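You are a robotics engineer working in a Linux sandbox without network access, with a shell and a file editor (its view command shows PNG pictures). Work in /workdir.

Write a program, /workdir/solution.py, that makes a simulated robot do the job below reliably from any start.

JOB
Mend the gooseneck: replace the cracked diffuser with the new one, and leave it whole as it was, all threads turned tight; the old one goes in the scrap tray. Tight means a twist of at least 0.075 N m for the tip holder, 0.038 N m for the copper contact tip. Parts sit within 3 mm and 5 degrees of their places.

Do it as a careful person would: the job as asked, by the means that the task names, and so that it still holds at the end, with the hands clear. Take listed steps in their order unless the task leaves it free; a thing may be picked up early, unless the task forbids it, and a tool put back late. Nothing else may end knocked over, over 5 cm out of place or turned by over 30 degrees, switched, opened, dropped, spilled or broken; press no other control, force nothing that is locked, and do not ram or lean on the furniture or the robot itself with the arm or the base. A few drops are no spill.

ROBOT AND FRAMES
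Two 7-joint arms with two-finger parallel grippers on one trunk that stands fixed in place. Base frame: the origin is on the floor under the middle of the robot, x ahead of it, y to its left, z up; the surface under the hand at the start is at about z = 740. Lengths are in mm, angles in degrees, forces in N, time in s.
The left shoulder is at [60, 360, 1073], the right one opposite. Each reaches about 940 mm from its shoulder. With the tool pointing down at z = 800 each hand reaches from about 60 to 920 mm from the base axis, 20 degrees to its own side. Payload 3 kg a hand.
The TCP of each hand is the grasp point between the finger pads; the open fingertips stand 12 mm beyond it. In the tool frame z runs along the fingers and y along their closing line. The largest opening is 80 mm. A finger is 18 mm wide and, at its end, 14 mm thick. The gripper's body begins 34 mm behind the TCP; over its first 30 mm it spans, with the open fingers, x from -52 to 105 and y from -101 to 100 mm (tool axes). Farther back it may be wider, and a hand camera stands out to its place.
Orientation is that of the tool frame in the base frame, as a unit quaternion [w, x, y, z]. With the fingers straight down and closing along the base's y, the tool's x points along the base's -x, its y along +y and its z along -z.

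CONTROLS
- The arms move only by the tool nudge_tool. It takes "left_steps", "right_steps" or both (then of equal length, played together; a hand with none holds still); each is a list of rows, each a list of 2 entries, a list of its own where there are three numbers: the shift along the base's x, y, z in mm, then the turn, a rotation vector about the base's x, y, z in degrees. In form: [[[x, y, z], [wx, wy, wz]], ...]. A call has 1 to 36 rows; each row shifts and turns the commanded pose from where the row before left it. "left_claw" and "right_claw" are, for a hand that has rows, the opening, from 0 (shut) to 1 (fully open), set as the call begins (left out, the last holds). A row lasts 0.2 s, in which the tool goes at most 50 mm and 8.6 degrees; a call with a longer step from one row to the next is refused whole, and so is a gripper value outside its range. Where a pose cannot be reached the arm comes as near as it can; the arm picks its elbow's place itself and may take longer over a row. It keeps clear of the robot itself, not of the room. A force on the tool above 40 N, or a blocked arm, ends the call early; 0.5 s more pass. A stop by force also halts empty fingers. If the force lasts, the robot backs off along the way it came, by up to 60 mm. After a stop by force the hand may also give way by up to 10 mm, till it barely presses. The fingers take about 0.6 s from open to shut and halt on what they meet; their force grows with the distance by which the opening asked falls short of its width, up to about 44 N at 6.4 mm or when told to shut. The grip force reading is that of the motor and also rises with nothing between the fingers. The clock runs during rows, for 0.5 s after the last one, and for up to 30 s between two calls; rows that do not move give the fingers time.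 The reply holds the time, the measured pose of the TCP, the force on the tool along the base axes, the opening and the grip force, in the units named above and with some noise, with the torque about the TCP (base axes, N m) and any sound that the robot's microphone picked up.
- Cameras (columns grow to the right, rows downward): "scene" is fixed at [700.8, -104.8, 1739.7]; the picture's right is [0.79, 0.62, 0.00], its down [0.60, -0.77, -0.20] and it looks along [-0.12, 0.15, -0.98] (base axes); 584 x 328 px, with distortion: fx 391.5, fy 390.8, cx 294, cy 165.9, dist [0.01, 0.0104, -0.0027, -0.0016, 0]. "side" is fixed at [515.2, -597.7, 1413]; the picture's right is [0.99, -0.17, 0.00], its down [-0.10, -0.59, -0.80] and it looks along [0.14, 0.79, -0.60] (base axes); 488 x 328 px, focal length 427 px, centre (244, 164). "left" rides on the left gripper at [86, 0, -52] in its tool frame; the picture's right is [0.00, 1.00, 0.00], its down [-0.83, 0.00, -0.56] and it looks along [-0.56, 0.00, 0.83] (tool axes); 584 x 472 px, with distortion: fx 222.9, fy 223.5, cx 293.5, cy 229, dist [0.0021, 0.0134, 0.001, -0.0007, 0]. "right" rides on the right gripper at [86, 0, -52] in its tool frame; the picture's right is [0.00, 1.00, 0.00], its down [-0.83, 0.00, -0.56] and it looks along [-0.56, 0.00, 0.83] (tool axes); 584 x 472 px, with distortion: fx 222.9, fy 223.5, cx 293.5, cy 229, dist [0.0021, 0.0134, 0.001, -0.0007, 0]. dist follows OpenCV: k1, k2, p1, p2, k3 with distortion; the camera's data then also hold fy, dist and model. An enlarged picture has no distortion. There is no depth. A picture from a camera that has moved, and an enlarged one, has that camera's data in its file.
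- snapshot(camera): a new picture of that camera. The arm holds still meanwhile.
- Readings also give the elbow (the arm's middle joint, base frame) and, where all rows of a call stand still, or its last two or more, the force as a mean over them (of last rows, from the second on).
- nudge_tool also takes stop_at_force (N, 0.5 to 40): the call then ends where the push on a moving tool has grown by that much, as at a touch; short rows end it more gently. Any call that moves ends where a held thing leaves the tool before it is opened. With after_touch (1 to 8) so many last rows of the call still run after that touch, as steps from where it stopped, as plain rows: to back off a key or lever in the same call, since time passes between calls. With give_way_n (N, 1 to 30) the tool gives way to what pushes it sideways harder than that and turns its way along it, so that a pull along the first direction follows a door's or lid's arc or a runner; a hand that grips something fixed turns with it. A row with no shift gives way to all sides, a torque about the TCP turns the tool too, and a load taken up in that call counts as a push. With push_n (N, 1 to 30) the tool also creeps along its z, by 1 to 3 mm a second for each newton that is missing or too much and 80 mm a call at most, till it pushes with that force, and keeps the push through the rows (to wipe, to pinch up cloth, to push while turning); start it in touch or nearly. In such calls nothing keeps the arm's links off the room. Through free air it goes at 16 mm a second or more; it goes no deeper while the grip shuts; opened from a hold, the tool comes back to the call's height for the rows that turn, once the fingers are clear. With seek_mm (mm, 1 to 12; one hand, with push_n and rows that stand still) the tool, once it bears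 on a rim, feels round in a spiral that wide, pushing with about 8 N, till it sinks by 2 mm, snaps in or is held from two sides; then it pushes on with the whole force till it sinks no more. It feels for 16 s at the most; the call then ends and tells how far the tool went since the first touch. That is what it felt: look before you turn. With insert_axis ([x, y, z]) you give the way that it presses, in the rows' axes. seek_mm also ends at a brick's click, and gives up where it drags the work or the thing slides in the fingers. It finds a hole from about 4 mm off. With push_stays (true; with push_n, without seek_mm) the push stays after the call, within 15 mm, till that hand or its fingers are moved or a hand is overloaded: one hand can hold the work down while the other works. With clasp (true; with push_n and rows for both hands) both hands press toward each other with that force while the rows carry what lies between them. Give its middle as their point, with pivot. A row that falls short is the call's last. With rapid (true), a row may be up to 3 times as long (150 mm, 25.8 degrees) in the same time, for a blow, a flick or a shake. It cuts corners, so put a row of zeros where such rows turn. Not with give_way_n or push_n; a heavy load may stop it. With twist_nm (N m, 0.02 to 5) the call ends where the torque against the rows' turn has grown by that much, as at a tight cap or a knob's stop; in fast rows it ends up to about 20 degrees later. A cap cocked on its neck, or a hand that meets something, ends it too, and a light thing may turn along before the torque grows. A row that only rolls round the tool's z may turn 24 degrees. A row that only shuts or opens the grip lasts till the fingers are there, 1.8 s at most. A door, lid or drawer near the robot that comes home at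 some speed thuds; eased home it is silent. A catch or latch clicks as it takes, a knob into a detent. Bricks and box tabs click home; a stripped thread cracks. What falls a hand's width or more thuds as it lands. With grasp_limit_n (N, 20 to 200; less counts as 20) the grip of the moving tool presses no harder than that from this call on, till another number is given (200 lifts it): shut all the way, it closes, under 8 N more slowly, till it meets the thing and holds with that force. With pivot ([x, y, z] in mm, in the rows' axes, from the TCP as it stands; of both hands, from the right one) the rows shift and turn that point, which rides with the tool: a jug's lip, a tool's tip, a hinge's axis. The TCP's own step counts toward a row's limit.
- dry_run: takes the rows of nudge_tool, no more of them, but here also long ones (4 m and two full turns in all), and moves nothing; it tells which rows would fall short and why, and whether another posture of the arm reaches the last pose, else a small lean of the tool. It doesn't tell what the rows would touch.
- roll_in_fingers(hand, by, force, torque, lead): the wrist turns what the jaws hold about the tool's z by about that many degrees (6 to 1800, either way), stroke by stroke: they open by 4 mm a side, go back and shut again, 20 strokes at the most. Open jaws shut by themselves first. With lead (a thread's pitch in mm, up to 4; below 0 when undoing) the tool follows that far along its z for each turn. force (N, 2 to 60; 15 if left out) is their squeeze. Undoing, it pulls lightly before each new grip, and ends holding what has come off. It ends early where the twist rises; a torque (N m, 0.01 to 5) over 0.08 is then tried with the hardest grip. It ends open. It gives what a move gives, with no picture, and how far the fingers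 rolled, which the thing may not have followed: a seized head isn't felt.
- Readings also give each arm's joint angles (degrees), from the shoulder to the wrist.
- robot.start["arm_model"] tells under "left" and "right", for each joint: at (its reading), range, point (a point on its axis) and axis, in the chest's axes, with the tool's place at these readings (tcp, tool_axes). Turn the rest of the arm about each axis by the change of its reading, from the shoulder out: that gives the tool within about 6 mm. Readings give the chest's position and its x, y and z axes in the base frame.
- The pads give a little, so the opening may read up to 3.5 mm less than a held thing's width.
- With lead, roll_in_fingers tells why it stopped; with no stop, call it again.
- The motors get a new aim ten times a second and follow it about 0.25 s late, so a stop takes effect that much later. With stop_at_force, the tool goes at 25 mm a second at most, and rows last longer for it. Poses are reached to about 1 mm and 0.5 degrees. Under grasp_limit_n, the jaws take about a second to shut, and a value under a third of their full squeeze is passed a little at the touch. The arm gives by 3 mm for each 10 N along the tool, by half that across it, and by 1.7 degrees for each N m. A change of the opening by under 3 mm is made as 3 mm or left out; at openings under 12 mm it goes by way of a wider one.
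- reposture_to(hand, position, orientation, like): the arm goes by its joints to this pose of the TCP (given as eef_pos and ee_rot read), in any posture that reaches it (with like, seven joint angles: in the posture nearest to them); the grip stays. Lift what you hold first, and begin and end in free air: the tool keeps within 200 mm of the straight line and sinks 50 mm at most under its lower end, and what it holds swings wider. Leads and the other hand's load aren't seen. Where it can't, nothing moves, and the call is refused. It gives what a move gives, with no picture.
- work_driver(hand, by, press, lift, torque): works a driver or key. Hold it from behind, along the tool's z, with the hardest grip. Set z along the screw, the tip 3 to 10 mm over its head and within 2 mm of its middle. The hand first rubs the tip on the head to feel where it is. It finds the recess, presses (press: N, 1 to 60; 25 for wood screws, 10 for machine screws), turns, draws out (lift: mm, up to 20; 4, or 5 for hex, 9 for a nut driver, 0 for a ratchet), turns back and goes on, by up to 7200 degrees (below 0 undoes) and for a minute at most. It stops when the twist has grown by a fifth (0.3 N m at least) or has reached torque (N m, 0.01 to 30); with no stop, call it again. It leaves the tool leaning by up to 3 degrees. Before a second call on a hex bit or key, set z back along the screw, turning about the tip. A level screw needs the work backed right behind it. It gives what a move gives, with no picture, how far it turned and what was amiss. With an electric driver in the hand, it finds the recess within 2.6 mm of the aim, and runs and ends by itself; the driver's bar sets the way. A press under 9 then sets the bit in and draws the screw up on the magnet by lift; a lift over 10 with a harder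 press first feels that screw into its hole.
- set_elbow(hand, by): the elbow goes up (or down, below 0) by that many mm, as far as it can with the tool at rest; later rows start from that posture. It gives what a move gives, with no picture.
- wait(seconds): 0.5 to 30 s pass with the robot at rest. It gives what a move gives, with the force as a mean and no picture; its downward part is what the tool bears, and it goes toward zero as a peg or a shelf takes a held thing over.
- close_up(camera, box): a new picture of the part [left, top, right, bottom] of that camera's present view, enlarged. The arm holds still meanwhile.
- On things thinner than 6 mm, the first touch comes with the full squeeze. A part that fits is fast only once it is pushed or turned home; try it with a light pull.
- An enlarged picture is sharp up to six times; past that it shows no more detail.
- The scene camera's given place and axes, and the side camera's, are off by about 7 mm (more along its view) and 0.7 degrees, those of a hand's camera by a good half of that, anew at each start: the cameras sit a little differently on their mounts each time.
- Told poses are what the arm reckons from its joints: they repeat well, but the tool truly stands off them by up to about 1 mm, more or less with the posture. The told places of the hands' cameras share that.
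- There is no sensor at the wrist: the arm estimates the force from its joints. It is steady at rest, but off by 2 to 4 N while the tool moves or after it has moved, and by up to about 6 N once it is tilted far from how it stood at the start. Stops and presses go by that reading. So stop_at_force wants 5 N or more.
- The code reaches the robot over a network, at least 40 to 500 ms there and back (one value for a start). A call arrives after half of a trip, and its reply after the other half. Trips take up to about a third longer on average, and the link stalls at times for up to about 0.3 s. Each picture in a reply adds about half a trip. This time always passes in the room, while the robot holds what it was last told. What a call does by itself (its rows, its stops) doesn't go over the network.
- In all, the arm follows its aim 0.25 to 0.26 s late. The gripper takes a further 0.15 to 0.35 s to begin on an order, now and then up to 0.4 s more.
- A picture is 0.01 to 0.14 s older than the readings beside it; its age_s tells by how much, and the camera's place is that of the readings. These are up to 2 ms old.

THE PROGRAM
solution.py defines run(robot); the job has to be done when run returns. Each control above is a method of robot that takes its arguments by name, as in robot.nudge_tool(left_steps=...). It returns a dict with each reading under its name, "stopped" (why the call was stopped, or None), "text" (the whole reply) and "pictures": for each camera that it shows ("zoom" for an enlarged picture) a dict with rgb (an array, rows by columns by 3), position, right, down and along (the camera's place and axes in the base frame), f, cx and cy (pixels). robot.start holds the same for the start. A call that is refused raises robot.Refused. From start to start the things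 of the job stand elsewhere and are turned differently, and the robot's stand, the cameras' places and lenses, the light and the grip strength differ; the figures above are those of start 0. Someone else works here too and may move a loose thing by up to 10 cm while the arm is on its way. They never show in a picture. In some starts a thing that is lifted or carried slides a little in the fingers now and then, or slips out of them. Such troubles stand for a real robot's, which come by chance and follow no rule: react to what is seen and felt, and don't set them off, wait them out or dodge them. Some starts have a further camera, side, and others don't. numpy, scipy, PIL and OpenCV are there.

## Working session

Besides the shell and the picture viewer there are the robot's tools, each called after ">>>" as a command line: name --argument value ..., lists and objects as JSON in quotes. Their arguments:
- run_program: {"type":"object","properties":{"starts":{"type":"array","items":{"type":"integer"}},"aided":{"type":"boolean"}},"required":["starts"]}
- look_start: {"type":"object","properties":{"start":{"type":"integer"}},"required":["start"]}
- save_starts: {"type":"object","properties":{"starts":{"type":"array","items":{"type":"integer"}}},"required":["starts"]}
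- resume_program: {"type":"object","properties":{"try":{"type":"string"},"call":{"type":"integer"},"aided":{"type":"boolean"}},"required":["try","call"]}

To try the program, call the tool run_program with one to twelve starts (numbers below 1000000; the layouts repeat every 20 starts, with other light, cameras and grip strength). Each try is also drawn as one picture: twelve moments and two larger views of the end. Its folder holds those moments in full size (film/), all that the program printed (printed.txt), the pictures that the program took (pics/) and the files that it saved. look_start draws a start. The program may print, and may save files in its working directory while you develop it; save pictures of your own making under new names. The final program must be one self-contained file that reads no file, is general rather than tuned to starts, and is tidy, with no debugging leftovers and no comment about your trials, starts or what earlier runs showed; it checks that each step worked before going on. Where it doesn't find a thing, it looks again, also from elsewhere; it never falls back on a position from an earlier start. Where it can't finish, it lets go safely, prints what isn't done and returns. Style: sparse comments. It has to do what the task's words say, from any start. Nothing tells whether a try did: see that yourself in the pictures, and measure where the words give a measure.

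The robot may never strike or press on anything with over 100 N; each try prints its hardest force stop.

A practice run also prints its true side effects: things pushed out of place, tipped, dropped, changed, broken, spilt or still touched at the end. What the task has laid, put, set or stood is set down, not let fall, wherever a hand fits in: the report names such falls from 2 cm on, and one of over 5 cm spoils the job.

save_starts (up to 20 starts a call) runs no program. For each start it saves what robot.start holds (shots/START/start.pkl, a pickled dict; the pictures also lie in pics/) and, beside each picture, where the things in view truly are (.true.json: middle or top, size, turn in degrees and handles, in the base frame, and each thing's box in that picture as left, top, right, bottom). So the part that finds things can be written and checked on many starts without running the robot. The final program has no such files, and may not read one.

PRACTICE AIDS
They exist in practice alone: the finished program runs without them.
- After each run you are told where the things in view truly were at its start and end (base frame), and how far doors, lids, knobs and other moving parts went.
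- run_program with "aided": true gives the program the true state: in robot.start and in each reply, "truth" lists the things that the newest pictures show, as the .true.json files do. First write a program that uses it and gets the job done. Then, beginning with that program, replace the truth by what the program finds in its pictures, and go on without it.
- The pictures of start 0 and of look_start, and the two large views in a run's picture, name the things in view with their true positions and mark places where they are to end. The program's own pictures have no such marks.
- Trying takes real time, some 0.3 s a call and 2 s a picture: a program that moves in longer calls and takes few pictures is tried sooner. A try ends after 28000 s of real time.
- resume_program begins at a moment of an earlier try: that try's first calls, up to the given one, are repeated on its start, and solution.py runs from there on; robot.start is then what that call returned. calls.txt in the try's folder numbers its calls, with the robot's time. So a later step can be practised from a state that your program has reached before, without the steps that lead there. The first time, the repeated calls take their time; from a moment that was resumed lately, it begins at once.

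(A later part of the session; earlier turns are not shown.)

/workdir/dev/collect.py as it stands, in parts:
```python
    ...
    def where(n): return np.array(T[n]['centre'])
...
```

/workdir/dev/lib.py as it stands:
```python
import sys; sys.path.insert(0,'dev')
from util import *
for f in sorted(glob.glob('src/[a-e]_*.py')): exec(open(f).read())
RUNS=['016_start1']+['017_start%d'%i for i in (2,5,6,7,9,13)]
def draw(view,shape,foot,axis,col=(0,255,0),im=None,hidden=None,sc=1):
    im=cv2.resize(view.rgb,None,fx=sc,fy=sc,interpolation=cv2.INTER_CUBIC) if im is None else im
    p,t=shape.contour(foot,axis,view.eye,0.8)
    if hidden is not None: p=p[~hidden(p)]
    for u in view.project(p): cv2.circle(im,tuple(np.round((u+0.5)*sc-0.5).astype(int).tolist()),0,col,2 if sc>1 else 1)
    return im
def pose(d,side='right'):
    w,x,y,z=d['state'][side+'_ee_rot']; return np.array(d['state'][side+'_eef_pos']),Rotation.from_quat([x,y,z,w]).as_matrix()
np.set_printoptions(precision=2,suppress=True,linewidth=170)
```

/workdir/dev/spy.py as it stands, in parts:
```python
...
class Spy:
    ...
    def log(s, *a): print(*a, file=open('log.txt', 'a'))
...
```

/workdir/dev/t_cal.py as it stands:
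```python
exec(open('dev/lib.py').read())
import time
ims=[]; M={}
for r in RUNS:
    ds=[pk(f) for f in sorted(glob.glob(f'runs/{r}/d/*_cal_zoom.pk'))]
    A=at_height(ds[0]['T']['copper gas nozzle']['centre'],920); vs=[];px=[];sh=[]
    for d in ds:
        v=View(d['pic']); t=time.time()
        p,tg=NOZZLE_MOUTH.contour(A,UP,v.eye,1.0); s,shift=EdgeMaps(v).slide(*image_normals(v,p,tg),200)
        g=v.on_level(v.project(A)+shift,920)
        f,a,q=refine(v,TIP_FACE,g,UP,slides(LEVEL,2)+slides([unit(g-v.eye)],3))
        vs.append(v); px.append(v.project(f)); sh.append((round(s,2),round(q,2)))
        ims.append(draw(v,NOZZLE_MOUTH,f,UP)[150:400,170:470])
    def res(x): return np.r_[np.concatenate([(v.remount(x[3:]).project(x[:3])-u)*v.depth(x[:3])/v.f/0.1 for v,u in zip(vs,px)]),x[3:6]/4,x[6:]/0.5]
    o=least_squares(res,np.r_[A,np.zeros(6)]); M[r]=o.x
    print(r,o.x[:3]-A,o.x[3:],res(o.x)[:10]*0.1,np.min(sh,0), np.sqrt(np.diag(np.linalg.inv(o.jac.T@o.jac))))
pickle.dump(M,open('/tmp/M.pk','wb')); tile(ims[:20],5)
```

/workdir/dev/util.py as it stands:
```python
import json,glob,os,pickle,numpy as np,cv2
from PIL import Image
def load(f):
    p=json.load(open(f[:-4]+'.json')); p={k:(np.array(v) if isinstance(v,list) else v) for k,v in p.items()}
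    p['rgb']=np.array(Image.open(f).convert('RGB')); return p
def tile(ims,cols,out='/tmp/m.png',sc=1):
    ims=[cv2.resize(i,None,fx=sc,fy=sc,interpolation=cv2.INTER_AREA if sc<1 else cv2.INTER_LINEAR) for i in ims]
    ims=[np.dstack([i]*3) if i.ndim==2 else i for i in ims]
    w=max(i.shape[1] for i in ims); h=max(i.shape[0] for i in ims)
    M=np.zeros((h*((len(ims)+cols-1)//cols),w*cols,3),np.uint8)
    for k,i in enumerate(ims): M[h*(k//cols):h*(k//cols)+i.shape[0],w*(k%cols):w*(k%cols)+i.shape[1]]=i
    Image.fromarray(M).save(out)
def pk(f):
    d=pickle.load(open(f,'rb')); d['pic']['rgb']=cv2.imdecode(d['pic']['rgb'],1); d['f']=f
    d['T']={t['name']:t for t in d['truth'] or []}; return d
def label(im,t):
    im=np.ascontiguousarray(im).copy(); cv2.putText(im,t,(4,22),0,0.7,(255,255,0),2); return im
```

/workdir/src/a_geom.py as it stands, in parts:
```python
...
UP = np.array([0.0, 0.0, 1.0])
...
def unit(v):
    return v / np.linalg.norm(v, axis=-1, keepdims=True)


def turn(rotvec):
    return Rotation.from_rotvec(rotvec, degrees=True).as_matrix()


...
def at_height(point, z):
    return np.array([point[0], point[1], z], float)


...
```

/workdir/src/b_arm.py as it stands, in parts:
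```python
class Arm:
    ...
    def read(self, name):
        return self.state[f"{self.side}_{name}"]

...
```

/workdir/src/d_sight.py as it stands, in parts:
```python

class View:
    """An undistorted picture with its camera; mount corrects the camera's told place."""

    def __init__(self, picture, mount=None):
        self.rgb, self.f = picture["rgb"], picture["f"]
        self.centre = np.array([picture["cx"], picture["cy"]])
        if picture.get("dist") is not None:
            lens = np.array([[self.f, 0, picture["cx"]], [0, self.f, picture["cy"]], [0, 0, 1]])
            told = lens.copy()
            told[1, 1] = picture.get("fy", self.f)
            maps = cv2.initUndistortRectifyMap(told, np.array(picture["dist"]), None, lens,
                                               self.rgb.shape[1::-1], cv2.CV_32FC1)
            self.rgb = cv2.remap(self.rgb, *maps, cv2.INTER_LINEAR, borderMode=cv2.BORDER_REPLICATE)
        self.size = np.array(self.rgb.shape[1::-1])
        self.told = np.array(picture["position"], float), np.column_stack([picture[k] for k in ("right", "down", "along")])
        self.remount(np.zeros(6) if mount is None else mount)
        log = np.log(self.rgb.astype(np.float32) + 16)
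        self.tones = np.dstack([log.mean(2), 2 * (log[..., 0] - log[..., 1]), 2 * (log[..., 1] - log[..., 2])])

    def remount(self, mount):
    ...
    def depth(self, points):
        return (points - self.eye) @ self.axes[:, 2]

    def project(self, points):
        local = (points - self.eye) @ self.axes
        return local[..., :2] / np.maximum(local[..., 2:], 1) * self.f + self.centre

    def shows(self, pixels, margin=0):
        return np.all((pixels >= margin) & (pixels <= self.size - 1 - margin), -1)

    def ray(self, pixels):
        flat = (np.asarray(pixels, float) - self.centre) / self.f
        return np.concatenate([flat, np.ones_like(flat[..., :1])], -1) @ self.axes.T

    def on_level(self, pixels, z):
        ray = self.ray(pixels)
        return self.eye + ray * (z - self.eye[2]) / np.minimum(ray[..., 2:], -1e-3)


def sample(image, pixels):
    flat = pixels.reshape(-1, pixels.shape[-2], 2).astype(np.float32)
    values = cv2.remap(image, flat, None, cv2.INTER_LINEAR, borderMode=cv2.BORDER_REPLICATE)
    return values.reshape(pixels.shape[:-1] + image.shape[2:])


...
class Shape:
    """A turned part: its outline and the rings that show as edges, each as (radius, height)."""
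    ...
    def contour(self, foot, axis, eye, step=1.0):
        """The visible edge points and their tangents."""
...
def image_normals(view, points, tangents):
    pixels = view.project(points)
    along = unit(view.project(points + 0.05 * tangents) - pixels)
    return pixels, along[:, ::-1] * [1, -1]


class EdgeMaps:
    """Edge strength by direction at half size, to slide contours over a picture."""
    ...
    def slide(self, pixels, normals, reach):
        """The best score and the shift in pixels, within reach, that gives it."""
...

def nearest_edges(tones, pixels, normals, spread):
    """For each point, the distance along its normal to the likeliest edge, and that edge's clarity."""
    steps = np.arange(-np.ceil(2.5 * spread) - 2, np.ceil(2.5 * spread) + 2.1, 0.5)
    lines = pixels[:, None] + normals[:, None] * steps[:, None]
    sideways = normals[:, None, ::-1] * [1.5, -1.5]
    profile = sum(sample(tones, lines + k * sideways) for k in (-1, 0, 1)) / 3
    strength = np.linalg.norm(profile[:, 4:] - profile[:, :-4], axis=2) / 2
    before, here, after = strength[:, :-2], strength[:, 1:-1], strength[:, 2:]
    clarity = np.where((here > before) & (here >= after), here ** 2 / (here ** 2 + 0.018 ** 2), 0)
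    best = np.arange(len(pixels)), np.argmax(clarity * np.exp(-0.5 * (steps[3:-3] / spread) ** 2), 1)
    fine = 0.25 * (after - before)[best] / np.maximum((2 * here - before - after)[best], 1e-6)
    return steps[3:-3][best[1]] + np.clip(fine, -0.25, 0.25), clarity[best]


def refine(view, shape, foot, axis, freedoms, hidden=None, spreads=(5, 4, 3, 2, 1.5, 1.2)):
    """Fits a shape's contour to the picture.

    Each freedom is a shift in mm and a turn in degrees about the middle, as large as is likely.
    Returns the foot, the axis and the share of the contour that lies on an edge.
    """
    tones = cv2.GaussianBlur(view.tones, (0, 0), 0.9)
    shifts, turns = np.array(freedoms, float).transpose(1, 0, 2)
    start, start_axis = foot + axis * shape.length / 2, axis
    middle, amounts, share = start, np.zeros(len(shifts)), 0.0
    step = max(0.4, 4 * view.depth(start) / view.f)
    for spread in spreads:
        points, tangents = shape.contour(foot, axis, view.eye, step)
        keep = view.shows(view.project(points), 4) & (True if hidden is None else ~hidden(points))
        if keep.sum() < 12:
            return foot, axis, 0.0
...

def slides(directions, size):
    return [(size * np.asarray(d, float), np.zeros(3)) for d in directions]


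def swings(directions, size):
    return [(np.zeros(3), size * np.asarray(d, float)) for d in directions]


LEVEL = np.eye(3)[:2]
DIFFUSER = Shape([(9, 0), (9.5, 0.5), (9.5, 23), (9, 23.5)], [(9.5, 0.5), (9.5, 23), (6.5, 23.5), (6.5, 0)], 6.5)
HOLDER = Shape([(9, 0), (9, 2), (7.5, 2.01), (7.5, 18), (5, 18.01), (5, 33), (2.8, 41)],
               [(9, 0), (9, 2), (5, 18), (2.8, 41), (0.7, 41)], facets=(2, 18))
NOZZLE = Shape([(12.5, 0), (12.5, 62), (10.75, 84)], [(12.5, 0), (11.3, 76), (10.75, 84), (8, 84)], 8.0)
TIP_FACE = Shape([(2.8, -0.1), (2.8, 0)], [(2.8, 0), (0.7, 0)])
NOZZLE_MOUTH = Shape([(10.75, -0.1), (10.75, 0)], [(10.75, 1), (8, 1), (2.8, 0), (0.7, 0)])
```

View /tmp/m.png

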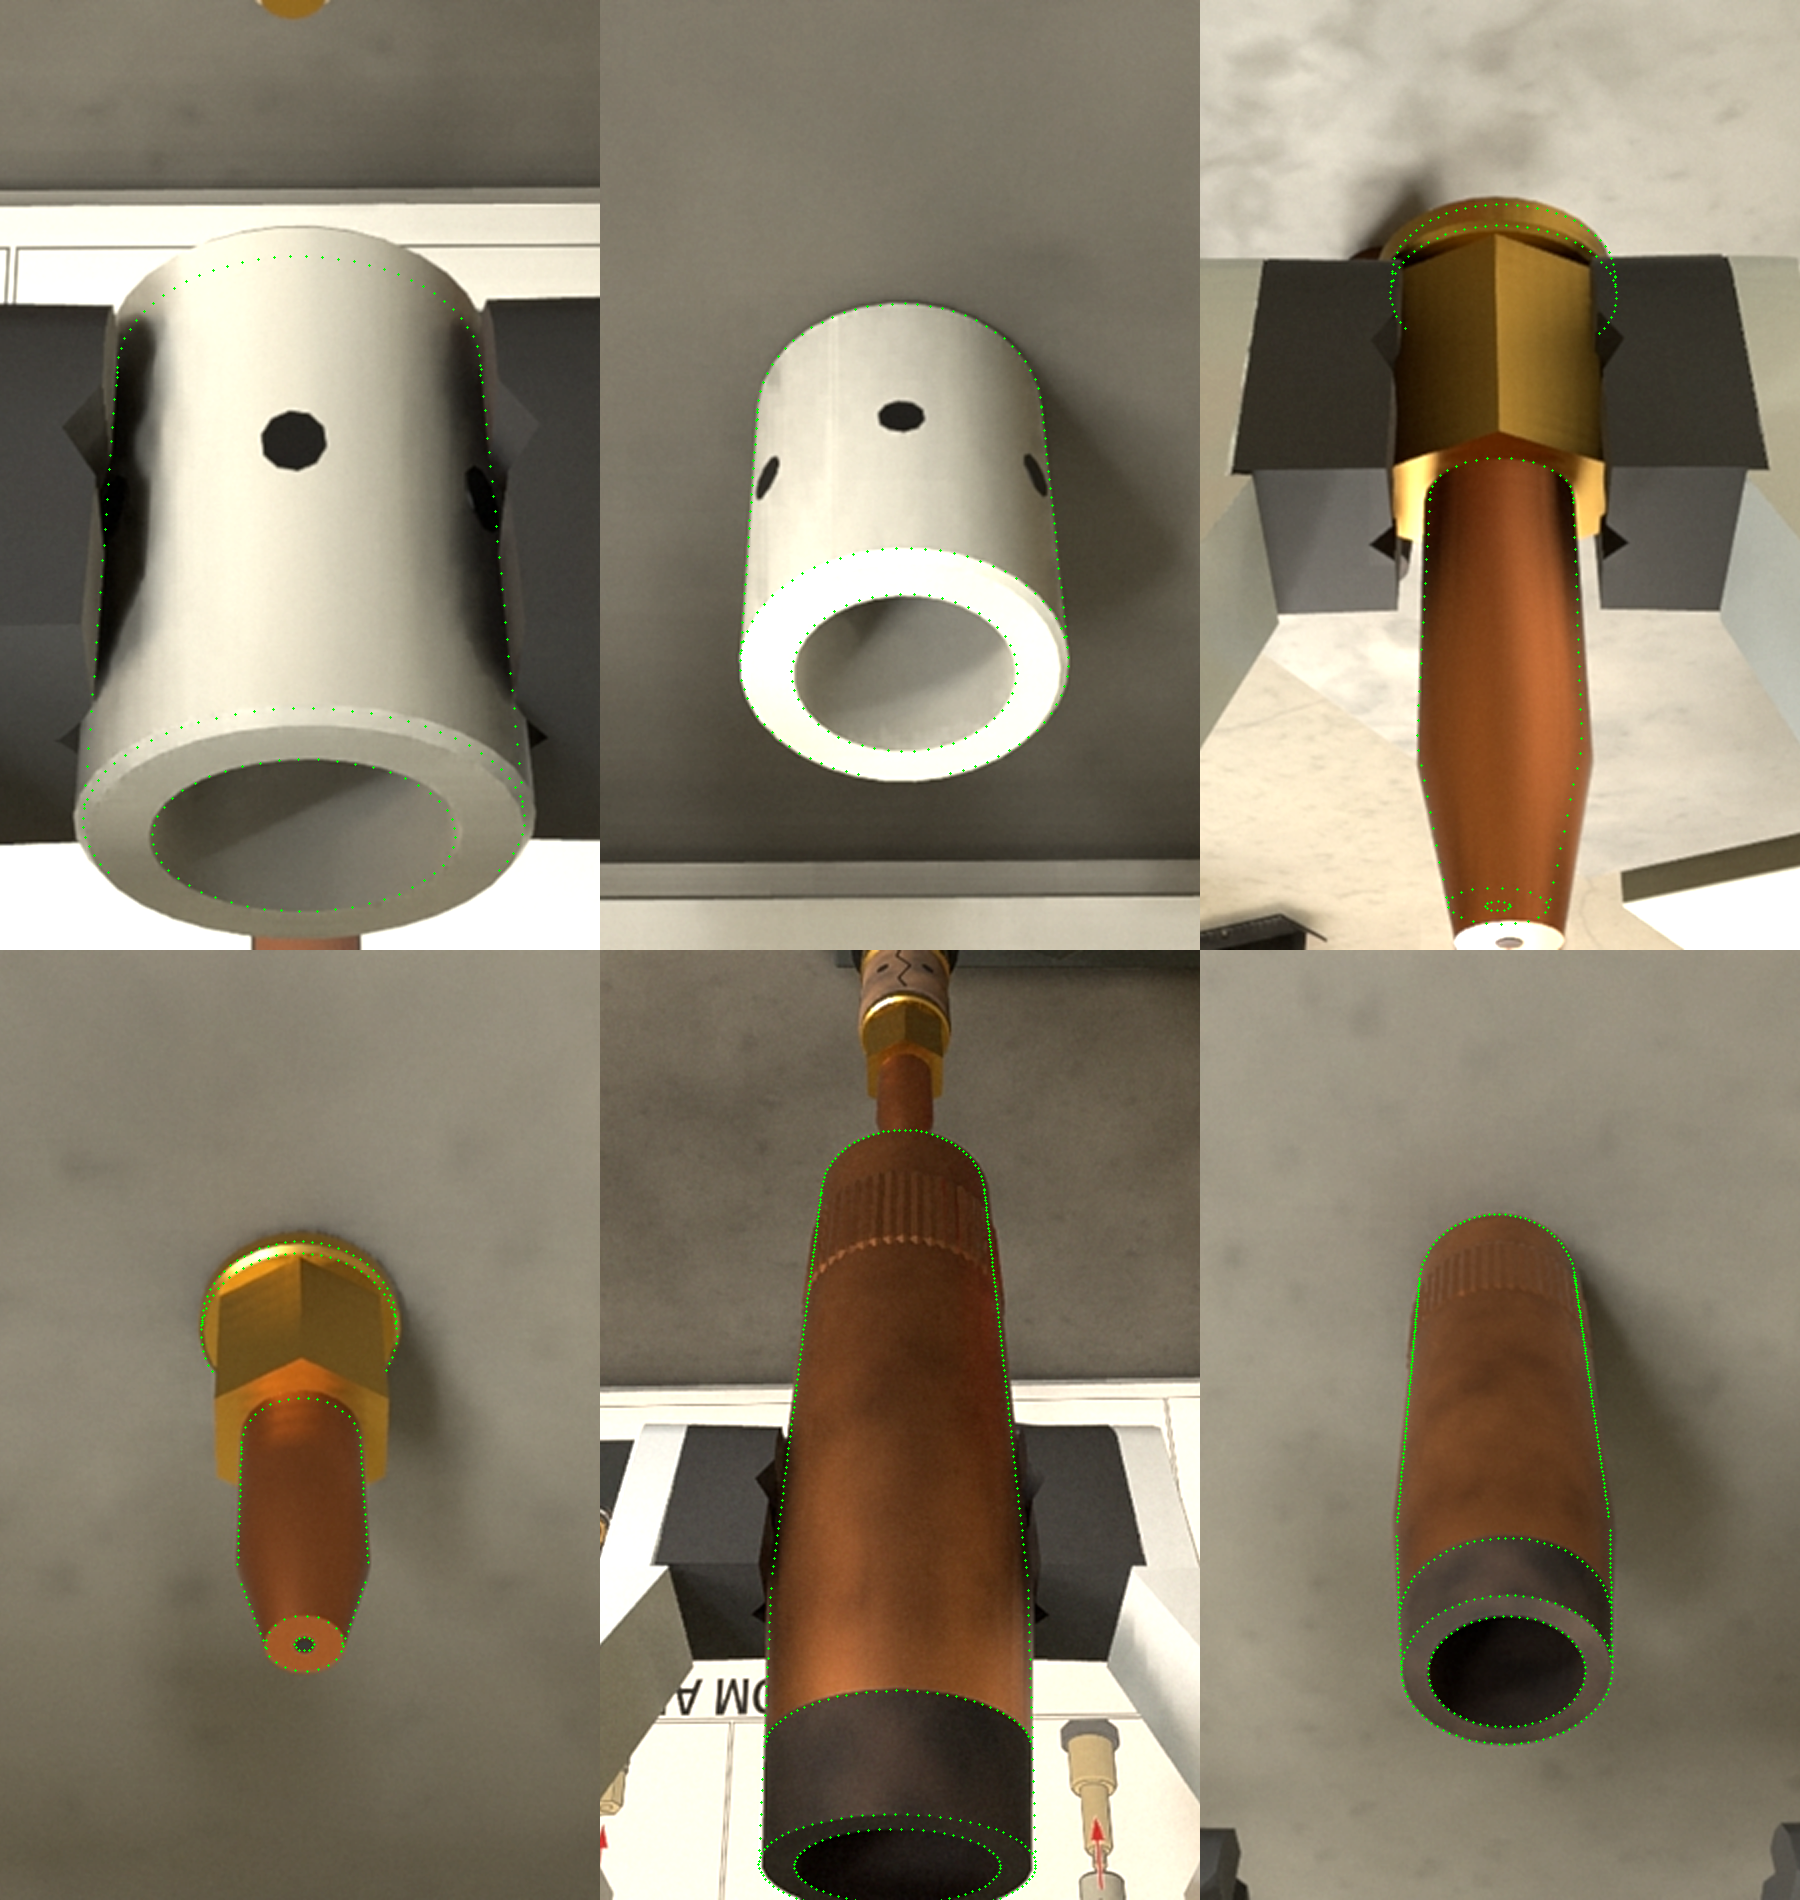

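```bash
cd /workdir; python - <<'E'
s=open('src/d_sight.py').read()
s=s.replace('''def slides(directions, size):''','''def locate(view, shape, guesses, reach, freedoms, hidden=None, level=True, tries=3):
    """Slides each guessed foot and axis by up to reach mm, on its level or across the view, and refines the best."""
    edges, found = EdgeMaps(view), []
    for foot, axis in guesses:
        middle = foot + axis * shape.length / 2
        scale = view.f / view.depth(middle)
        points, tangents = shape.contour(foot, axis, view.eye, max(0.7, 7 / scale))
        keep = slice(None) if hidden is None else ~hidden(points)
        score, shift = edges.slide(*image_normals(view, points[keep], tangents[keep]), reach * scale)
        pixel = view.project(middle) + shift
        moved = view.on_level(pixel, middle[2]) if level else view.eye + view.ray(pixel) * view.depth(middle)
        found.append((score, foot + moved - middle, axis))
    found.sort(key=lambda entry: -entry[0])
    fits = [refine(view, shape, foot, axis, freedoms, hidden) for _, foot, axis in found[:tries]]
    return max(fits, key=lambda fit: fit[2])


def slides(directions, size):''')
s=s.replace("Shape([(12.5, 0), (12.5, 62), (10.75, 84)], [(12.5, 0), (11.3, 76), (10.75, 84), (8, 84)], 8.0)","Shape([(12.5, 0), (13, 1), (13, 62), (10.75, 84)], [(13, 1), (11.4, 76), (10.75, 84), (8, 84)], 8.0)")
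open('src/d_sight.py','w').write(s)
E
cat > dev/t_shape.py <<'E'
exec(open('dev/lib.py').read())
M=pickle.load(open('/tmp/M.pk','rb'))
def items(kind):
  for r in RUNS:
    A=at_height(pk(glob.glob(f'runs/{r}/d/008_cal_zoom.pk')[0])['T']['copper gas nozzle']['centre'],920); off=M[r][:3]-A
    for f in sorted(glob.glob(f'runs/{r}/d/*_zoom.pk')):
        tag=os.path.basename(f)[4:-8]
        if not (tag.endswith(kind) or (tag,kind) in (('stack','holder'),('stack_done','holder'))): continue
        d=pk(f); v=View(d['pic'],M[r][3:]); pos,R=pose(d)
        names={'nozzle':['copper gas nozzle'],'holder':['tip holder'],'diffuser':['new diffuser','cracked diffuser']}[kind]
        ts=[d['T'][n] for n in names if n in d['T']]
        if not ts: continue
        t=min(ts,key=lambda t:np.linalg.norm(np.array(t['centre'])[:2]-pos[:2])+0.1*abs(t['centre'][2]-pos[2]))
        foot=at_height(t['centre'],t['foot_top_z'][0])+off
        yield r,os.path.basename(f)[:-8],tag,v,foot,pos,R
def hid(pos,R,half):
    def h(p):
        l=(p-pos)@R; return (l[:,2]>-7)&(l[:,2]<19)&(np.abs(l[:,1])>half-2.5)
    return h
if __name__=='__main__':
 for kind,shape,half in (('diffuser',DIFFUSER,9.5),('holder',HOLDER,7),('nozzle',NOZZLE,13)):
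  data=[]
  for r,n,tag,v,foot,pos,R in items(kind):
    if tag.startswith('held'):
        h=hid(pos,R,half); ray=unit(foot+UP*shape.length/2-v.eye)
        fr=slides(np.eye(3),2)+swings(LEVEL,1)
        fo,ax,q=locate(v,shape,[(foot+ray*k,UP) for k in np.arange(-4,4.1,1)],4,fr,h,level=False)
    else:
        h=None; fr=slides(LEVEL,3)+slides([UP],0.3)+swings(LEVEL,0.2)
        fo,ax,q=locate(v,shape,[(foot,UP)],6,fr)
    data.append([r,n,v,fo,ax,fr,h,foot,q])
  nr=len(shape.rings); no=len(shape.outline)
  for it in range(4):
    H=np.zeros((2*nr+no,)*2); g=np.zeros(len(H))
    for D in data:
        r,n,v,fo,ax,fr,h,foot,q=D
        fo,ax,q=refine(v,shape,fo,ax,fr,h,spreads=(3,2,1.5)); D[3],D[4],D[8]=fo,ax,q
        if q<0.5: continue
        p,t=shape.contour(fo,ax,v.eye,max(0.4,4*v.depth(fo)/v.f)); k=v.shows(v.project(p),4)&(True if h is None else ~h(p)); p,t=p[k],t[k]
        u,nm=image_normals(v,p,t); gap,cl=nearest_edges(cv2.GaussianBlur(v.tones,(0,0),0.9),u,nm,3 if it<2 else 2)
        sl=lambda m:((v.project(p+0.01*m)-u)*nm).sum(-1)/0.01
        hh=(p-fo)@ax; rad=p-fo-hh[:,None]*ax; rr=np.linalg.norm(rad,axis=1); sr=sl(unit(rad)); sh=sl(ax+0*p); ring=np.abs(t@ax)<0.1
        J=np.zeros((len(p),len(H)))
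        for i,(a,b) in enumerate(shape.rings):
            m=ring&(np.hypot(rr-a,hh-b)<0.01); J[m,2*i]=sr[m]; J[m,2*i+1]=sh[m]
        for i in range(no): J[~ring,2*nr+i]=(sr*np.interp(hh,shape.outline[:,1],np.eye(no)[i]))[~ring]
        S,T=np.array(fr).transpose(1,0,2); mid=fo+ax*shape.length/2
        P=np.array([sl(s+np.cross(np.radians(w),p-mid)) for s,w in zip(S,T)]).T
        am=np.linalg.lstsq(np.c_[S.T],fo-foot,rcond=None)[0]
        w=0.3*cl/(1+(gap/2)**2)**2
        Hp=np.linalg.inv(P.T*w@P+np.eye(len(fr))); JP=J.T*w@P
        H+=J.T*w@J-JP@Hp@JP.T; g+=J.T@(w*gap)-JP@Hp@(P.T@(w*gap)-am)
    pr=np.eye(len(H))*20
    dx=np.linalg.solve(H+pr,g)
    shape.rings=[tuple(np.array(x)+dx[2*i:2*i+2]) for i,x in enumerate(shape.rings)]
    print(kind,np.array(shape.rings).ravel(),'|',shape.outline[:,0]+dx[2*nr:],'q',np.percentile([D[8] for D in data],[0,10,50]))
    shape.outline[:,0]+=dx[2*nr:]
    for a,b in shape.rings:
        for o in shape.outline:
            if np.hypot(o[0]-a,o[1]-b)<0.45: o[:]=a,b
E
python dev/t_shape.py
```

```text
diffuser [ 9.38  0.48  9.41 22.94  6.34 23.47  6.49  0.06] | [9.   9.4  9.39 9.  ] q [0.   0.62 0.8 ]
diffuser [ 9.36  0.41  9.38 22.84  6.3  23.36  6.45  0.09] | [9.   9.38 9.37 9.  ] q [0.   0.83 0.89]
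diffuser [ 9.36  0.37  9.37 22.8   6.3  23.33  6.44  0.11] | [9.   9.37 9.36 9.  ] q [0.   0.84 0.9 ]
diffuser [ 9.36  0.35  9.37 22.79  6.3  23.32  6.43  0.14] | [9.   9.37 9.36 9.  ] q [0.   0.83 0.9 ]
holder [ 8.88  0.12  8.97  2.15  4.97 18.05  2.78 40.99  0.64 41.05] | [8.92 8.94 7.5  7.5  5.03 4.91 2.72] q [0.77 0.79 0.87]
holder [ 8.82  0.17  8.95  2.25  4.96 18.07  2.78 41.03  0.62 41.11] | [8.85 8.94 7.5  7.5  5.02 4.88 2.73] q [0.83 0.86 0.9 ]
holder [ 8.79  0.21  8.94  2.32  4.95 18.09  2.77 41.07  0.61 41.14] | [8.82 8.94 7.5  7.5  5.01 4.87 2.72] q [0.84 0.87 0.91]
holder [ 8.77  0.25  8.94  2.36  4.95 18.11  2.77 41.08  0.61 41.17] | [8.8  8.95 7.5  7.5  5.01 4.87 2.72] q [0.84 0.87 0.91]
nozzle [12.79  0.64 11.29 75.96 10.53 83.98  7.88 84.01] | [12.5  13.03 12.84 10.48] q [0.63 0.68 0.85]
nozzle [12.72  0.44 11.31 75.95 10.45 83.9   7.84 83.93] | [12.5  12.92 12.79 10.4 ] q [0.6  0.86 0.89]
nozzle [12.7   0.32 11.3  75.89 10.44 83.84  7.83 83.87] | [12.5  12.87 12.79 10.39] q [0.61 0.87 0.89]
nozzle [12.7   0.22 11.31 75.85 10.44 83.8   7.84 83.83] | [12.7  12.87 12.79 10.39] q [0.62 0.87 0.89]
```

```bash
cd /workdir; python - <<'E'
s=open('src/d_sight.py').read()
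s=s.replace('''def nearest_edges(tones, pixels, normals, spread):''','''def nearest_edges(image, pixels, normals, spread):''')
s=s.replace('''    profile = sum(sample(tones, lines + k * sideways) for k in (-1, 0, 1)) / 3
    strength = np.linalg.norm(profile[:, 4:] - profile[:, :-4], axis=2) / 2
''','''    profile = sum(sample(image, lines + k * sideways) for k in (-1, 0, 1)) / 3
    profile = profile / (profile.mean(1, keepdims=True) + 16) @ TONES
    strength = np.linalg.norm(profile[:, 4:] - profile[:, :-4], axis=2) / 2
''')
s=s.replace('''        log = np.log(self.rgb.astype(np.float32) + 16)
        self.tones = np.dstack([log.mean(2), 2 * (log[..., 0] - log[..., 1]), 2 * (log[..., 1] - log[..., 2])])
''','''        self.tones = np.log(self.rgb.astype(np.float32) + 16) @ TONES
''')
s=s.replace('''

class View:''','''

TONES = np.array([[1 / 3, 2, 0], [1 / 3, -2, 2], [1 / 3, 0, -2]], np.float32)


class View:''',1)
s=s.replace("tones = cv2.GaussianBlur(view.tones, (0, 0), 0.9)\n    shifts","image = cv2.GaussianBlur(view.rgb.astype(np.float32), (0, 0), 0.9)\n    shifts").replace("nearest_edges(tones, pixels, normals, spread)\n        motions","nearest_edges(image, pixels, normals, spread)\n        motions")
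i=s.index('DIFFUSER = Shape'); j=s.index('TIP_FACE')
s=s[:i]+'''DIFFUSER = Shape([(8.9, 0), (9.42, 0.5), (9.42, 22.9), (8.9, 23.4)], [(9.42, 0.5), (9.42, 22.9), (6.35, 23.4), (6.35, 0)], 6.35)
HOLDER = Shape([(8.9, 0), (8.9, 2.3), (7.5, 2.31), (7.5, 18), (4.95, 18.01), (4.95, 33), (2.75, 41)],
               [(8.9, 0), (8.9, 2.3), (4.95, 18), (2.75, 41), (0.62, 41)], facets=(2.3, 18))
NOZZLE = Shape([(12.85, 0), (12.85, 62), (10.45, 84)], [(12.85, 0.3), (11.32, 76), (10.45, 84), (7.9, 84)], 7.9)
'''+s[j:]
open('src/d_sight.py','w').write(s)
s=open('dev/t_shape.py').read()
s=s.replace("cv2.GaussianBlur(v.tones,(0,0),0.9)","cv2.GaussianBlur(v.rgb.astype(np.float32),(0,0),0.9)")
s=s.replace("        fo,ax,q=locate(v,shape,[(foot+ray*k,UP) for k in np.arange(-4,4.1,1)],4,fr,h,level=False)\n","        fo,ax,q=locate(v,shape,[(foot+ray*k,UP) for k in np.arange(-4,4.1,1)],4,fr,h,level=False)\n        if 'held0' in tag: fr=slides(LEVEL,3)+slides([UP],0.3)+swings(LEVEL,0.5)\n")
s=s.replace("refine(v,shape,fo,ax,fr,h,spreads=(3,2,1.5))","refine(v,shape,fo if n[4:9]=='held_' else v.on_level(v.project(fo),foot[2]),ax if n[4:9]=='held_' else UP,fr,h,spreads=(4,3,2,1.5))")
s+='''
  for r,n,v,fo,ax,fr,h,foot,q in data:
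    if 'held0' in n or 'near' in n:
        f2,a2,q2=refine(v,shape,fo,ax,slides(np.eye(3),3)+swings(LEVEL,1.5),h)
        print(r[-7:],n,'%.2f'%q,fo-foot,'free',f2-foot,np.degrees(a2[:2]),'%.2f'%q2) if 'held0' in n else 0
'''
open('dev/t_shape.py','w').write(s)
E
python dev/t_cal.py | cut -c1-130; python dev/t_shape.py
```

```text
016_start1 [ 0.03  1.04 -0.14] [-5.39 -1.37 -0.59 -0.19  0.41  0.15] [ 0.03  0.01  0.11 -0.01 -0.14 -0.01 -0.    0.01  0.    0.  ]
017_start2 [-0.17  0.35  0.88] [ 1.17 -0.47  1.83 -0.55 -0.28  0.01] [-0.01  0.02 -0.03 -0.03  0.05  0.   -0.01 -0.01  0.    0.01]
017_start5 [0.42 0.69 0.24] [ 0.67  3.26  2.39 -0.19  0.44  0.08] [ 0.03  0.    0.15  0.   -0.18 -0.    0.01 -0.   -0.   -0.  ] [0
017_start6 [-1.03 -0.51  1.29] [-0.75 -2.48 -1.59 -0.05  0.2   0.36] [ 0.03  0.    0.14 -0.01 -0.14  0.   -0.04 -0.03  0.01  0.04]
017_start7 [0.24 0.34 1.71] [-1.3  -0.41 -3.09  0.5  -0.18  0.08] [ 0.   -0.02  0.07  0.02 -0.06 -0.01 -0.01 -0.01  0.    0.01] [0
017_start9 [-0.92  1.31  0.2 ] [-2.31  2.53 -3.46 -0.11  0.49 -0.17] [ 0.   -0.   -0.19 -0.01  0.16  0.    0.02  0.05  0.01 -0.04]
017_start13 [ 0.56 -0.01  0.92] [-1.56  0.25 -2.26 -0.01 -0.21  0.24] [-0.   -0.    0.02 -0.    0.01 -0.   -0.03 -0.03  0.    0.04
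diffuser [ 9.38  0.22  9.38 22.65  6.31 23.16  6.35  0.04] | [8.9  9.39 9.37 8.9 ] q [0.   0.7  0.86]
diffuser [ 9.38  0.04  9.38 22.48  6.31 23.02  6.32  0.07] | [8.9  9.39 9.36 8.9 ] q [0.   0.68 0.86]
diffuser [ 9.38 -0.05  9.38 22.41  6.31 22.94  6.31  0.09] | [8.9  9.39 9.37 8.9 ] q [0.   0.66 0.87]
diffuser [ 9.38 -0.13  9.38 22.35  6.31 22.88  6.3   0.08] | [8.9  9.39 9.37 8.9 ] q [0.   0.63 0.87]
_start1 072_held0_diffuser 0.63 [-0.39  0.27 -0.1 ] free [-0.35  0.36 -0.15] [ 0.97 -0.29] 0.68
_start1 090_held0_diffuser 0.94 [-0.54  0.35  0.76] free [-0.52  0.36  0.84] [-0.47  0.1 ] 0.95
_start2 072_held0_diffuser 0.69 [-1.31  0.52 -0.  ] free [-1.08  0.56 -0.08] [ 0.51 -0.75] 0.72
_start2 090_held0_diffuser 0.83 [ 0.5   0.32 -0.43] free [ 0.58  0.34 -0.42] [0.12 0.11] 0.83
_start5 072_held0_diffuser 0.77 [-0.5  -0.25 -0.4 ] free [-0.39 -0.17 -0.42] [ 0.59 -0.8 ] 0.79
_start5 099_held0_diffuser 0.76 [-1.04 -0.78 -0.32] free [-0.91 -0.83 -0.34] [ 0.68 -0.29] 0.77
_start6 072_held0_diffuser 0.49 [1.09 0.83 0.07] free [1.12 0.89 0.13] [-0.02 -0.33] 0.50
_start6 090_held0_diffuser 0.33 [3.17 0.38 0.  ] free [3.13 0.41 0.08] [ 0.22 -0.1 ] 0.33
_start7 072_held0_diffuser 0.87 [0.22 0.37 0.29] free [0.23 0.34 0.35] [0.3  0.29] 0.87
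_start7 090_held0_diffuser 0.84 [ 0.14 -0.06  0.22] free [ 0.17 -0.05  0.27] [ 0.09 -0.29] 0.84
start13 072_held0_diffuser 0.79 [ 0.13 -0.23 -0.23] free [ 0.23 -0.14 -0.26] [ 0.58 -0.83] 0.81
start13 090_held0_diffuser 0.81 [ 0.72 -0.38 -0.69] free [ 1.   -0.39 -0.87] [0.27 0.15] 0.84
holder [ 8.88  0.17  8.94  2.38  4.99 18.02  2.77 40.98  0.65 41.03] | [8.9  8.94 7.5  7.5  5.04 4.91 2.72] q [0.56 0.68 0.88]
holder [ 8.85  0.28  8.95  2.45  5.   18.05  2.78 40.98  0.66 41.05] | [8.88 8.95 7.5  7.5  5.05 4.89 2.73] q [0.56 0.72 0.9 ]
holder [ 8.83  0.35  8.95  2.5   5.   18.08  2.78 40.99  0.66 41.06] | [8.85 8.96 7.5  7.5  5.05 4.89 2.73] q [0.56 0.74 0.91]
holder [ 8.82  0.37  8.95  2.53  5.   18.09  2.78 41.    0.66 41.07] | [8.84 8.97 7.5  7.5  5.05 4.89 2.74] q [0.55 0.74 0.91]
_start1 112_held0_holder 0.89 [-1.05 -0.24  0.22] free [-1.17 -0.19  0.38] [-0.35 -0.3 ] 0.87
_start2 112_held0_holder 0.61 [-0.63  0.27 -0.36] free [ 0.67  0.3  -1.54] [ 0.36 -0.09] 0.90
_start5 121_held0_holder 0.60 [-0.52 -0.68 -0.18] free [ 0.65 -0.64 -1.33] [ 0.43 -0.29] 0.90
_start6 112_held0_holder 0.55 [0.55 0.63 0.14] free [0.48 0.62 0.35] [-1.17  0.02] 0.58
_start7 112_held0_holder 0.89 [ 0.27 -0.69 -0.02] free [ 0.48 -0.7  -0.47] [ 1.47 -0.23] 0.90
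start13 112_held0_holder 0.66 [-0.74 -0.39 -0.13] free [-0.67 -0.44 -0.14] [-0.47  0.28] 0.65
nozzle [12.78  0.15 11.32 75.95 10.43 83.91  7.85 83.93] | [12.97 12.82 10.41] q [0.6  0.64 0.9 ]
nozzle [12.77  0.02 11.33 75.87 10.43 83.83  7.85 83.86] | [12.93 12.81 10.4 ] q [0.59 0.65 0.89]
nozzle [12.77 -0.09 11.33 75.8  10.44 83.77  7.85 83.8 ] | [12.92 12.82 10.4 ] q [0.58 0.68 0.89]
nozzle [12.77 -0.17 11.34 75.75 10.44 83.72  7.85 83.75] | [12.92 12.82 10.41] q [0.57 0.67 0.89]
_start1 139_held0_nozzle 0.60 [-0.44  0.39 -0.01] free [-0.78  0.46  0.64] [-0.3  -0.98] 0.88
_start2 140_held0_nozzle 0.70 [-0.32  0.6  -0.14] free [-0.11  0.67 -0.55] [ 1.02 -0.32] 0.73
_start5 149_held0_nozzle 0.64 [-0.49  0.36 -0.05] free [-0.2   0.48 -0.63] [ 1.16 -0.7 ] 0.68
_start6 140_held0_nozzle 0.57 [-1.53  0.13  0.33] free [-2.06  0.22  1.34] [-0.89 -0.34] 0.68
_start7 140_held0_nozzle 0.88 [-0.16  0.26 -0.11] free [-0.11  0.28 -0.13] [ 0.21 -0.36] 0.88
start13 140_held0_nozzle 0.67 [-0.87 -0.03 -0.13] free [-0.68  0.09 -0.52] [ 0.99 -0.24] 0.70
```

```bash
cd /workdir; python - <<'E'
s=open('src/d_sight.py').read()
i=s.index('def nearest_edges'); j=s.index('def locate')
s=s[:i]+'''def edges_along(image, pixels, normals, reach):
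    """The clarity of the edges within reach along each normal, in half pixels, and their exact distances."""
    steps = np.arange(-reach - 1.5, reach + 1.6, 0.5)
    lines = pixels[:, None] + normals[:, None] * steps[:, None]
    sideways = normals[:, None, ::-1] * [1.5, -1.5]
    profile = sum(sample(image, lines + k * sideways) for k in (-1, 0, 1)) / 3
    profile = profile / (profile.mean(1, keepdims=True) + 16) @ TONES
    strength = np.linalg.norm(profile[:, 4:] - profile[:, :-4], axis=2) / 2
    before, here, after = strength[:, :-2], strength[:, 1:-1], strength[:, 2:]
    clarity = np.where((here > before) & (here >= after), here ** 2 / (here ** 2 + 0.022 ** 2), 0)
    fine = 0.25 * (after - before) / np.maximum(2 * here - before - after, 1e-6)
    return clarity, steps[3:-3] + np.clip(fine, -0.25, 0.25)


def consensus(slopes, clarity, gaps, amounts, reach, count=1200):
    """The change of pose, out of many drawn from a few edges each, that puts most of the contour on edges."""
    odds = (clarity ** 3 * np.exp(-2 * (gaps / reach) ** 2)).ravel() + 1e-9
    drawn = np.random.default_rng(0).choice(odds.size, (count, len(amounts) + 1), p=odds / odds.sum())
    rows = slopes[drawn // gaps.shape[1]]
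    wanted = np.einsum("hkd,hk->hd", rows, gaps.ravel()[drawn]) - amounts
    changes = np.linalg.solve(rows.transpose(0, 2, 1) @ rows + np.eye(len(amounts)), wanted[..., None])[..., 0]
    changes[0] = 0
    table = np.pad(ndimage.grey_dilation(clarity, structure=-0.03 * np.arange(-6.0, 7)[None] ** 2), ((0, 0), (1, 1)))
    cells = np.clip(np.round((changes @ slopes.T + reach) * 2).astype(int) + 1, 0, table.shape[1] - 1)
    scores = table[np.arange(len(table)), cells].mean(1) - 0.005 * ((amounts + changes) ** 2).sum(1)
    return changes[np.argmax(scores)]


def refine(view, shape, foot, axis, freedoms, hidden=None, reaches=(16, 9, 4)):
    """Fits a shape's contour to the picture.

    Each freedom is a shift in mm and a turn in degrees about the middle, as large as is likely.
    Returns the foot, the axis and the share of the contour that lies on an edge.
    """
    image = cv2.GaussianBlur(view.rgb.astype(np.float32), (0, 0), 0.9)
    shifts, turns = np.array(freedoms, float).transpose(1, 0, 2)
    start, start_axis = foot + axis * shape.length / 2, axis
    middle, amounts, share = start, np.zeros(len(shifts)), 0.0
    for reach in reaches:
        points, tangents = shape.contour(foot, axis, view.eye, max(0.4, 4 * view.depth(start) / view.f))
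        keep = view.shows(view.project(points), 4) & (True if hidden is None else ~hidden(points))
        if keep.sum() < max(12, 0.3 * len(keep)):
            return foot, axis, 0.0
        points = points[keep]
        pixels, normals = image_normals(view, points, tangents[keep])
        clarity, gaps = edges_along(image, pixels, normals, reach)
        motions = shifts[:, None] + np.cross(np.radians(turns)[:, None], points - middle)
        slopes = ((view.project(points + 0.01 * motions) - pixels) * normals).sum(-1).T / 0.01
        change = consensus(slopes, clarity, gaps, amounts, reach)
        for _ in range(6):
            votes = clarity * np.exp(-0.5 * ((gaps - (slopes @ change)[:, None]) / 1.5) ** 2)
            best = np.arange(len(votes)), votes.argmax(1)
            weighted = slopes.T * votes[best] * 0.3
            change = np.linalg.solve(weighted @ slopes + np.eye(len(amounts)), weighted @ gaps[best] - amounts)
        amounts += change
        middle, axis = start + amounts @ shifts, turn(amounts @ turns) @ start_axis
        foot, share = middle - axis * shape.length / 2, float(votes[best].mean())
    return foot, axis, share


'''+s[j:]
i=s.index('DIFFUSER = Shape')
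s=s[:i]+'''DIFFUSER = Shape([(8.9, 0), (9.38, 0.5), (9.38, 22.98), (8.9, 23.5)], [(9.38, 0.5), (9.38, 22.98), (6.31, 23.5), (6.31, 0)], 6.31)
HOLDER = Shape([(8.85, 0), (8.95, 2.5), (7.5, 2.51), (7.5, 18), (5.03, 18.01), (4.9, 33), (2.75, 41)],
               [(8.85, 0.3), (8.95, 2.5), (5, 18.05), (2.77, 41), (0.66, 41.05)], facets=(2.5, 18))
NOZZLE = Shape([(12.88, 0), (12.82, 62), (10.42, 84)], [(12.8, 0.1), (11.34, 76), (10.43, 84), (7.85, 84)], 7.85)
TIP_FACE = Shape([(2.77, -0.1), (2.77, 0)], [(2.77, 0), (0.66, 0.05)])
NOZZLE_MOUTH = Shape([(2.77, -0.1), (2.77, 0)], [(10.43, 0.5), (7.85, 0.5), (2.77, 0), (0.66, 0.05)])
'''
open('src/d_sight.py','w').write(s)
s=open('dev/t_shape.py').read()
s=s.replace(",spreads=(4,3,2,1.5))",")").replace("gap,cl=nearest_edges(cv2.GaussianBlur(v.rgb.astype(np.float32),(0,0),0.9),u,nm,3 if it<2 else 2)","cl,gap=edges_along(cv2.GaussianBlur(v.rgb.astype(np.float32),(0,0),0.9),u,nm,6); b=np.arange(len(cl)),np.argmax(cl*np.exp(-0.5*(gap/2)**2),1); cl,gap=cl[b],gap[b]")
s=s.replace("['centre'],920); off","['centre'],920.5); off").replace("range(4)","range(2)")
s=s.replace("foot=at_height(t['centre'],t['foot_top_z'][0])+off","foot=at_height(t['centre'],t['foot_top_z'][0]+0.5*tag.startswith('stack'))+off")
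open('dev/t_shape.py','w').write(s)
E
sed -i 's/slides(\[unit(g-v.eye)\],3))/slides([unit(g-v.eye)],3),reaches=(6,4))/' dev/t_cal.py
python dev/t_cal.py | cut -c1-150; time python dev/t_shape.py
```

```text
016_start1 [ 0.03  1.04 -0.15] [-5.39 -1.37 -0.58 -0.19  0.41  0.15] [ 0.03  0.01  0.11 -0.01 -0.15 -0.01 -0.    0.01  0.    0.  ] [0.63 0.97] [0.11 0
017_start2 [-0.17  0.35  0.86] [ 1.16 -0.48  1.84 -0.55 -0.27  0.01] [-0.01  0.02 -0.03 -0.03  0.05  0.   -0.01 -0.01  0.    0.01] [0.63 0.97] [0.11 0
017_start5 [0.42 0.68 0.23] [ 0.67  3.26  2.42 -0.19  0.44  0.08] [ 0.03  0.    0.15  0.   -0.18 -0.    0.01  0.   -0.   -0.  ] [0.58 0.97] [0.11 0.09
017_start6 [-1.03 -0.51  0.95] [-0.75 -2.69 -1.33 -0.06  0.2   0.36] [ 0.03  0.    0.15 -0.02 -0.14  0.   -0.04 -0.03  0.01  0.04] [0.62 0.93] [0.11 0
017_start7 [0.24 0.34 1.69] [-1.3  -0.42 -3.09  0.5  -0.18  0.08] [ 0.   -0.02  0.07  0.02 -0.06 -0.01 -0.01 -0.01  0.    0.01] [0.59 0.96] [0.11 0.09
017_start9 [-0.92  1.3   0.09] [-2.27  2.48 -3.34 -0.11  0.47 -0.17] [ 0.   -0.   -0.2  -0.01  0.17  0.    0.02  0.05  0.01 -0.04] [0.58 0.96] [0.12 0
017_start13 [ 0.56 -0.01  0.91] [-1.54  0.24 -2.27 -0.02 -0.22  0.25] [-0.   -0.    0.02 -0.    0.01 -0.   -0.03 -0.03  0.01  0.04] [0.52 0.96] [0.11 
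diffuser [ 9.39  0.46  9.38 22.93  6.32 23.45  6.36  0.09] | [8.9  9.39 9.37 8.9 ] q [0.   0.78 0.87]
diffuser [ 9.38  0.43  9.39 22.91  6.32 23.43  6.39  0.15] | [8.9  9.4  9.37 8.9 ] q [0.   0.78 0.87]
_start1 072_held0_diffuser 0.91 [-0.99  0.16  0.8 ] free [-1.02  0.19  0.85] [-0.49 -0.29] 0.91
_start1 090_held0_diffuser 0.92 [-0.51  0.31  0.72] free [-0.52  0.34  0.77] [-0.44  0.1 ] 0.93
_start2 072_held0_diffuser 0.84 [ 0.06  0.11 -0.63] free [ 0.08  0.11 -0.63] [-0.03 -0.45] 0.85
_start2 090_held0_diffuser 0.81 [ 0.56  0.33 -0.47] free [ 0.59  0.34 -0.48] [0.13 0.13] 0.81
_start5 072_held0_diffuser 0.86 [ 0.43 -0.23 -0.83] free [ 0.5  -0.2  -0.87] [ 0.13 -0.72] 0.86
_start5 099_held0_diffuser 0.89 [ 0.2  -1.26 -0.95] free [ 0.28 -1.3  -1.01] [ 0.15 -0.04] 0.89
_start6 072_held0_diffuser 0.54 [ 2.24 -0.78  0.77] free [-1.49  1.49  2.83] [-0.35 -0.37] 0.88
_start6 090_held0_diffuser 0.46 [ 4.76 -0.32  0.89] free [-0.84  0.34  3.33] [-0.06  0.18] 0.87
_start7 072_held0_diffuser 0.85 [0.23 0.35 0.29] free [0.22 0.34 0.31] [0.29 0.32] 0.85
_start7 090_held0_diffuser 0.83 [ 0.17 -0.06  0.21] free [ 0.17 -0.04  0.23] [ 0.08 -0.28] 0.83
start13 072_held0_diffuser 0.82 [ 1.26 -0.32 -0.76] free [ 1.36 -0.29 -0.82] [ 0.14 -0.46] 0.82
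start13 090_held0_diffuser 0.83 [ 0.87 -0.36 -0.84] free [ 0.98 -0.37 -0.91] [0.27 0.11] 0.83
holder [ 8.84  0.31  8.96  2.47  5.01 18.06  2.79 41.02  0.66 41.09] | [8.85 8.99 7.5  7.5  5.07 4.89 2.74] q [0.71 0.86 0.91]
holder [ 8.84  0.29  8.97  2.45  5.01 18.07  2.79 41.04  0.66 41.1 ] | [8.86 8.99 7.5  7.5  5.06 4.88 2.74] q [0.75 0.87 0.91]
_start1 112_held0_holder 0.89 [-0.99 -0.21  0.64] free [-0.98 -0.24  0.67] [ 0.07 -0.25] 0.89
_start2 112_held0_holder 0.90 [ 0.72  0.25 -0.97] free [ 0.89  0.29 -1.19] [ 0.65 -0.08] 0.91
_start5 121_held0_holder 0.90 [ 0.69 -0.68 -0.82] free [ 0.84 -0.67 -1.06] [ 0.91 -0.28] 0.92
_start6 112_held0_holder 0.75 [-0.81  0.62  1.71] free [-1.95  0.59  2.42] [1.62 0.11] 0.93
_start7 112_held0_holder 0.91 [ 0.52 -0.76  0.25] free [ 0.59 -0.76  0.12] [ 1.05 -0.11] 0.91
start13 112_held0_holder 0.90 [ 0.76 -0.36 -0.91] free [ 0.95 -0.32 -1.19] [ 0.89 -0.35] 0.91
nozzle [12.82  0.01 11.36 75.98 10.46 83.96  7.86 83.97] | [13.02 12.85 10.44] q [0.   0.86 0.9 ]
nozzle [12.79 -0.07 11.37 75.95 10.47 83.94  7.87 83.95] | [12.98 12.86 10.45] q [0.   0.86 0.89]
_start1 139_held0_nozzle 0.88 [-0.68  0.42  0.8 ] free [-0.72  0.44  0.92] [-0.29 -0.96] 0.88
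_start2 140_held0_nozzle 0.87 [ 0.44  0.59 -0.81] free [ 0.49  0.58 -0.93] [ 0.25 -0.25] 0.86
_start5 149_held0_nozzle 0.88 [ 0.37  0.39 -1.02] free [ 0.39  0.4  -1.04] [ 0.24 -0.61] 0.88
_start6 140_held0_nozzle 0.84 [-2.31  0.19  1.83] free [-2.5   0.24  2.27] [-0.05 -0.35] 0.87
_start7 140_held0_nozzle 0.88 [-0.01  0.19  0.12] free [-0.02  0.18  0.14] [ 0.24 -0.3 ] 0.88
start13 140_held0_nozzle 0.87 [ 0.   -0.04 -1.08] free [ 0.04 -0.03 -1.13] [ 0.34 -0.09] 0.87
real	0m24.707s
user	0m40.765s
sys	0m0.439s
```

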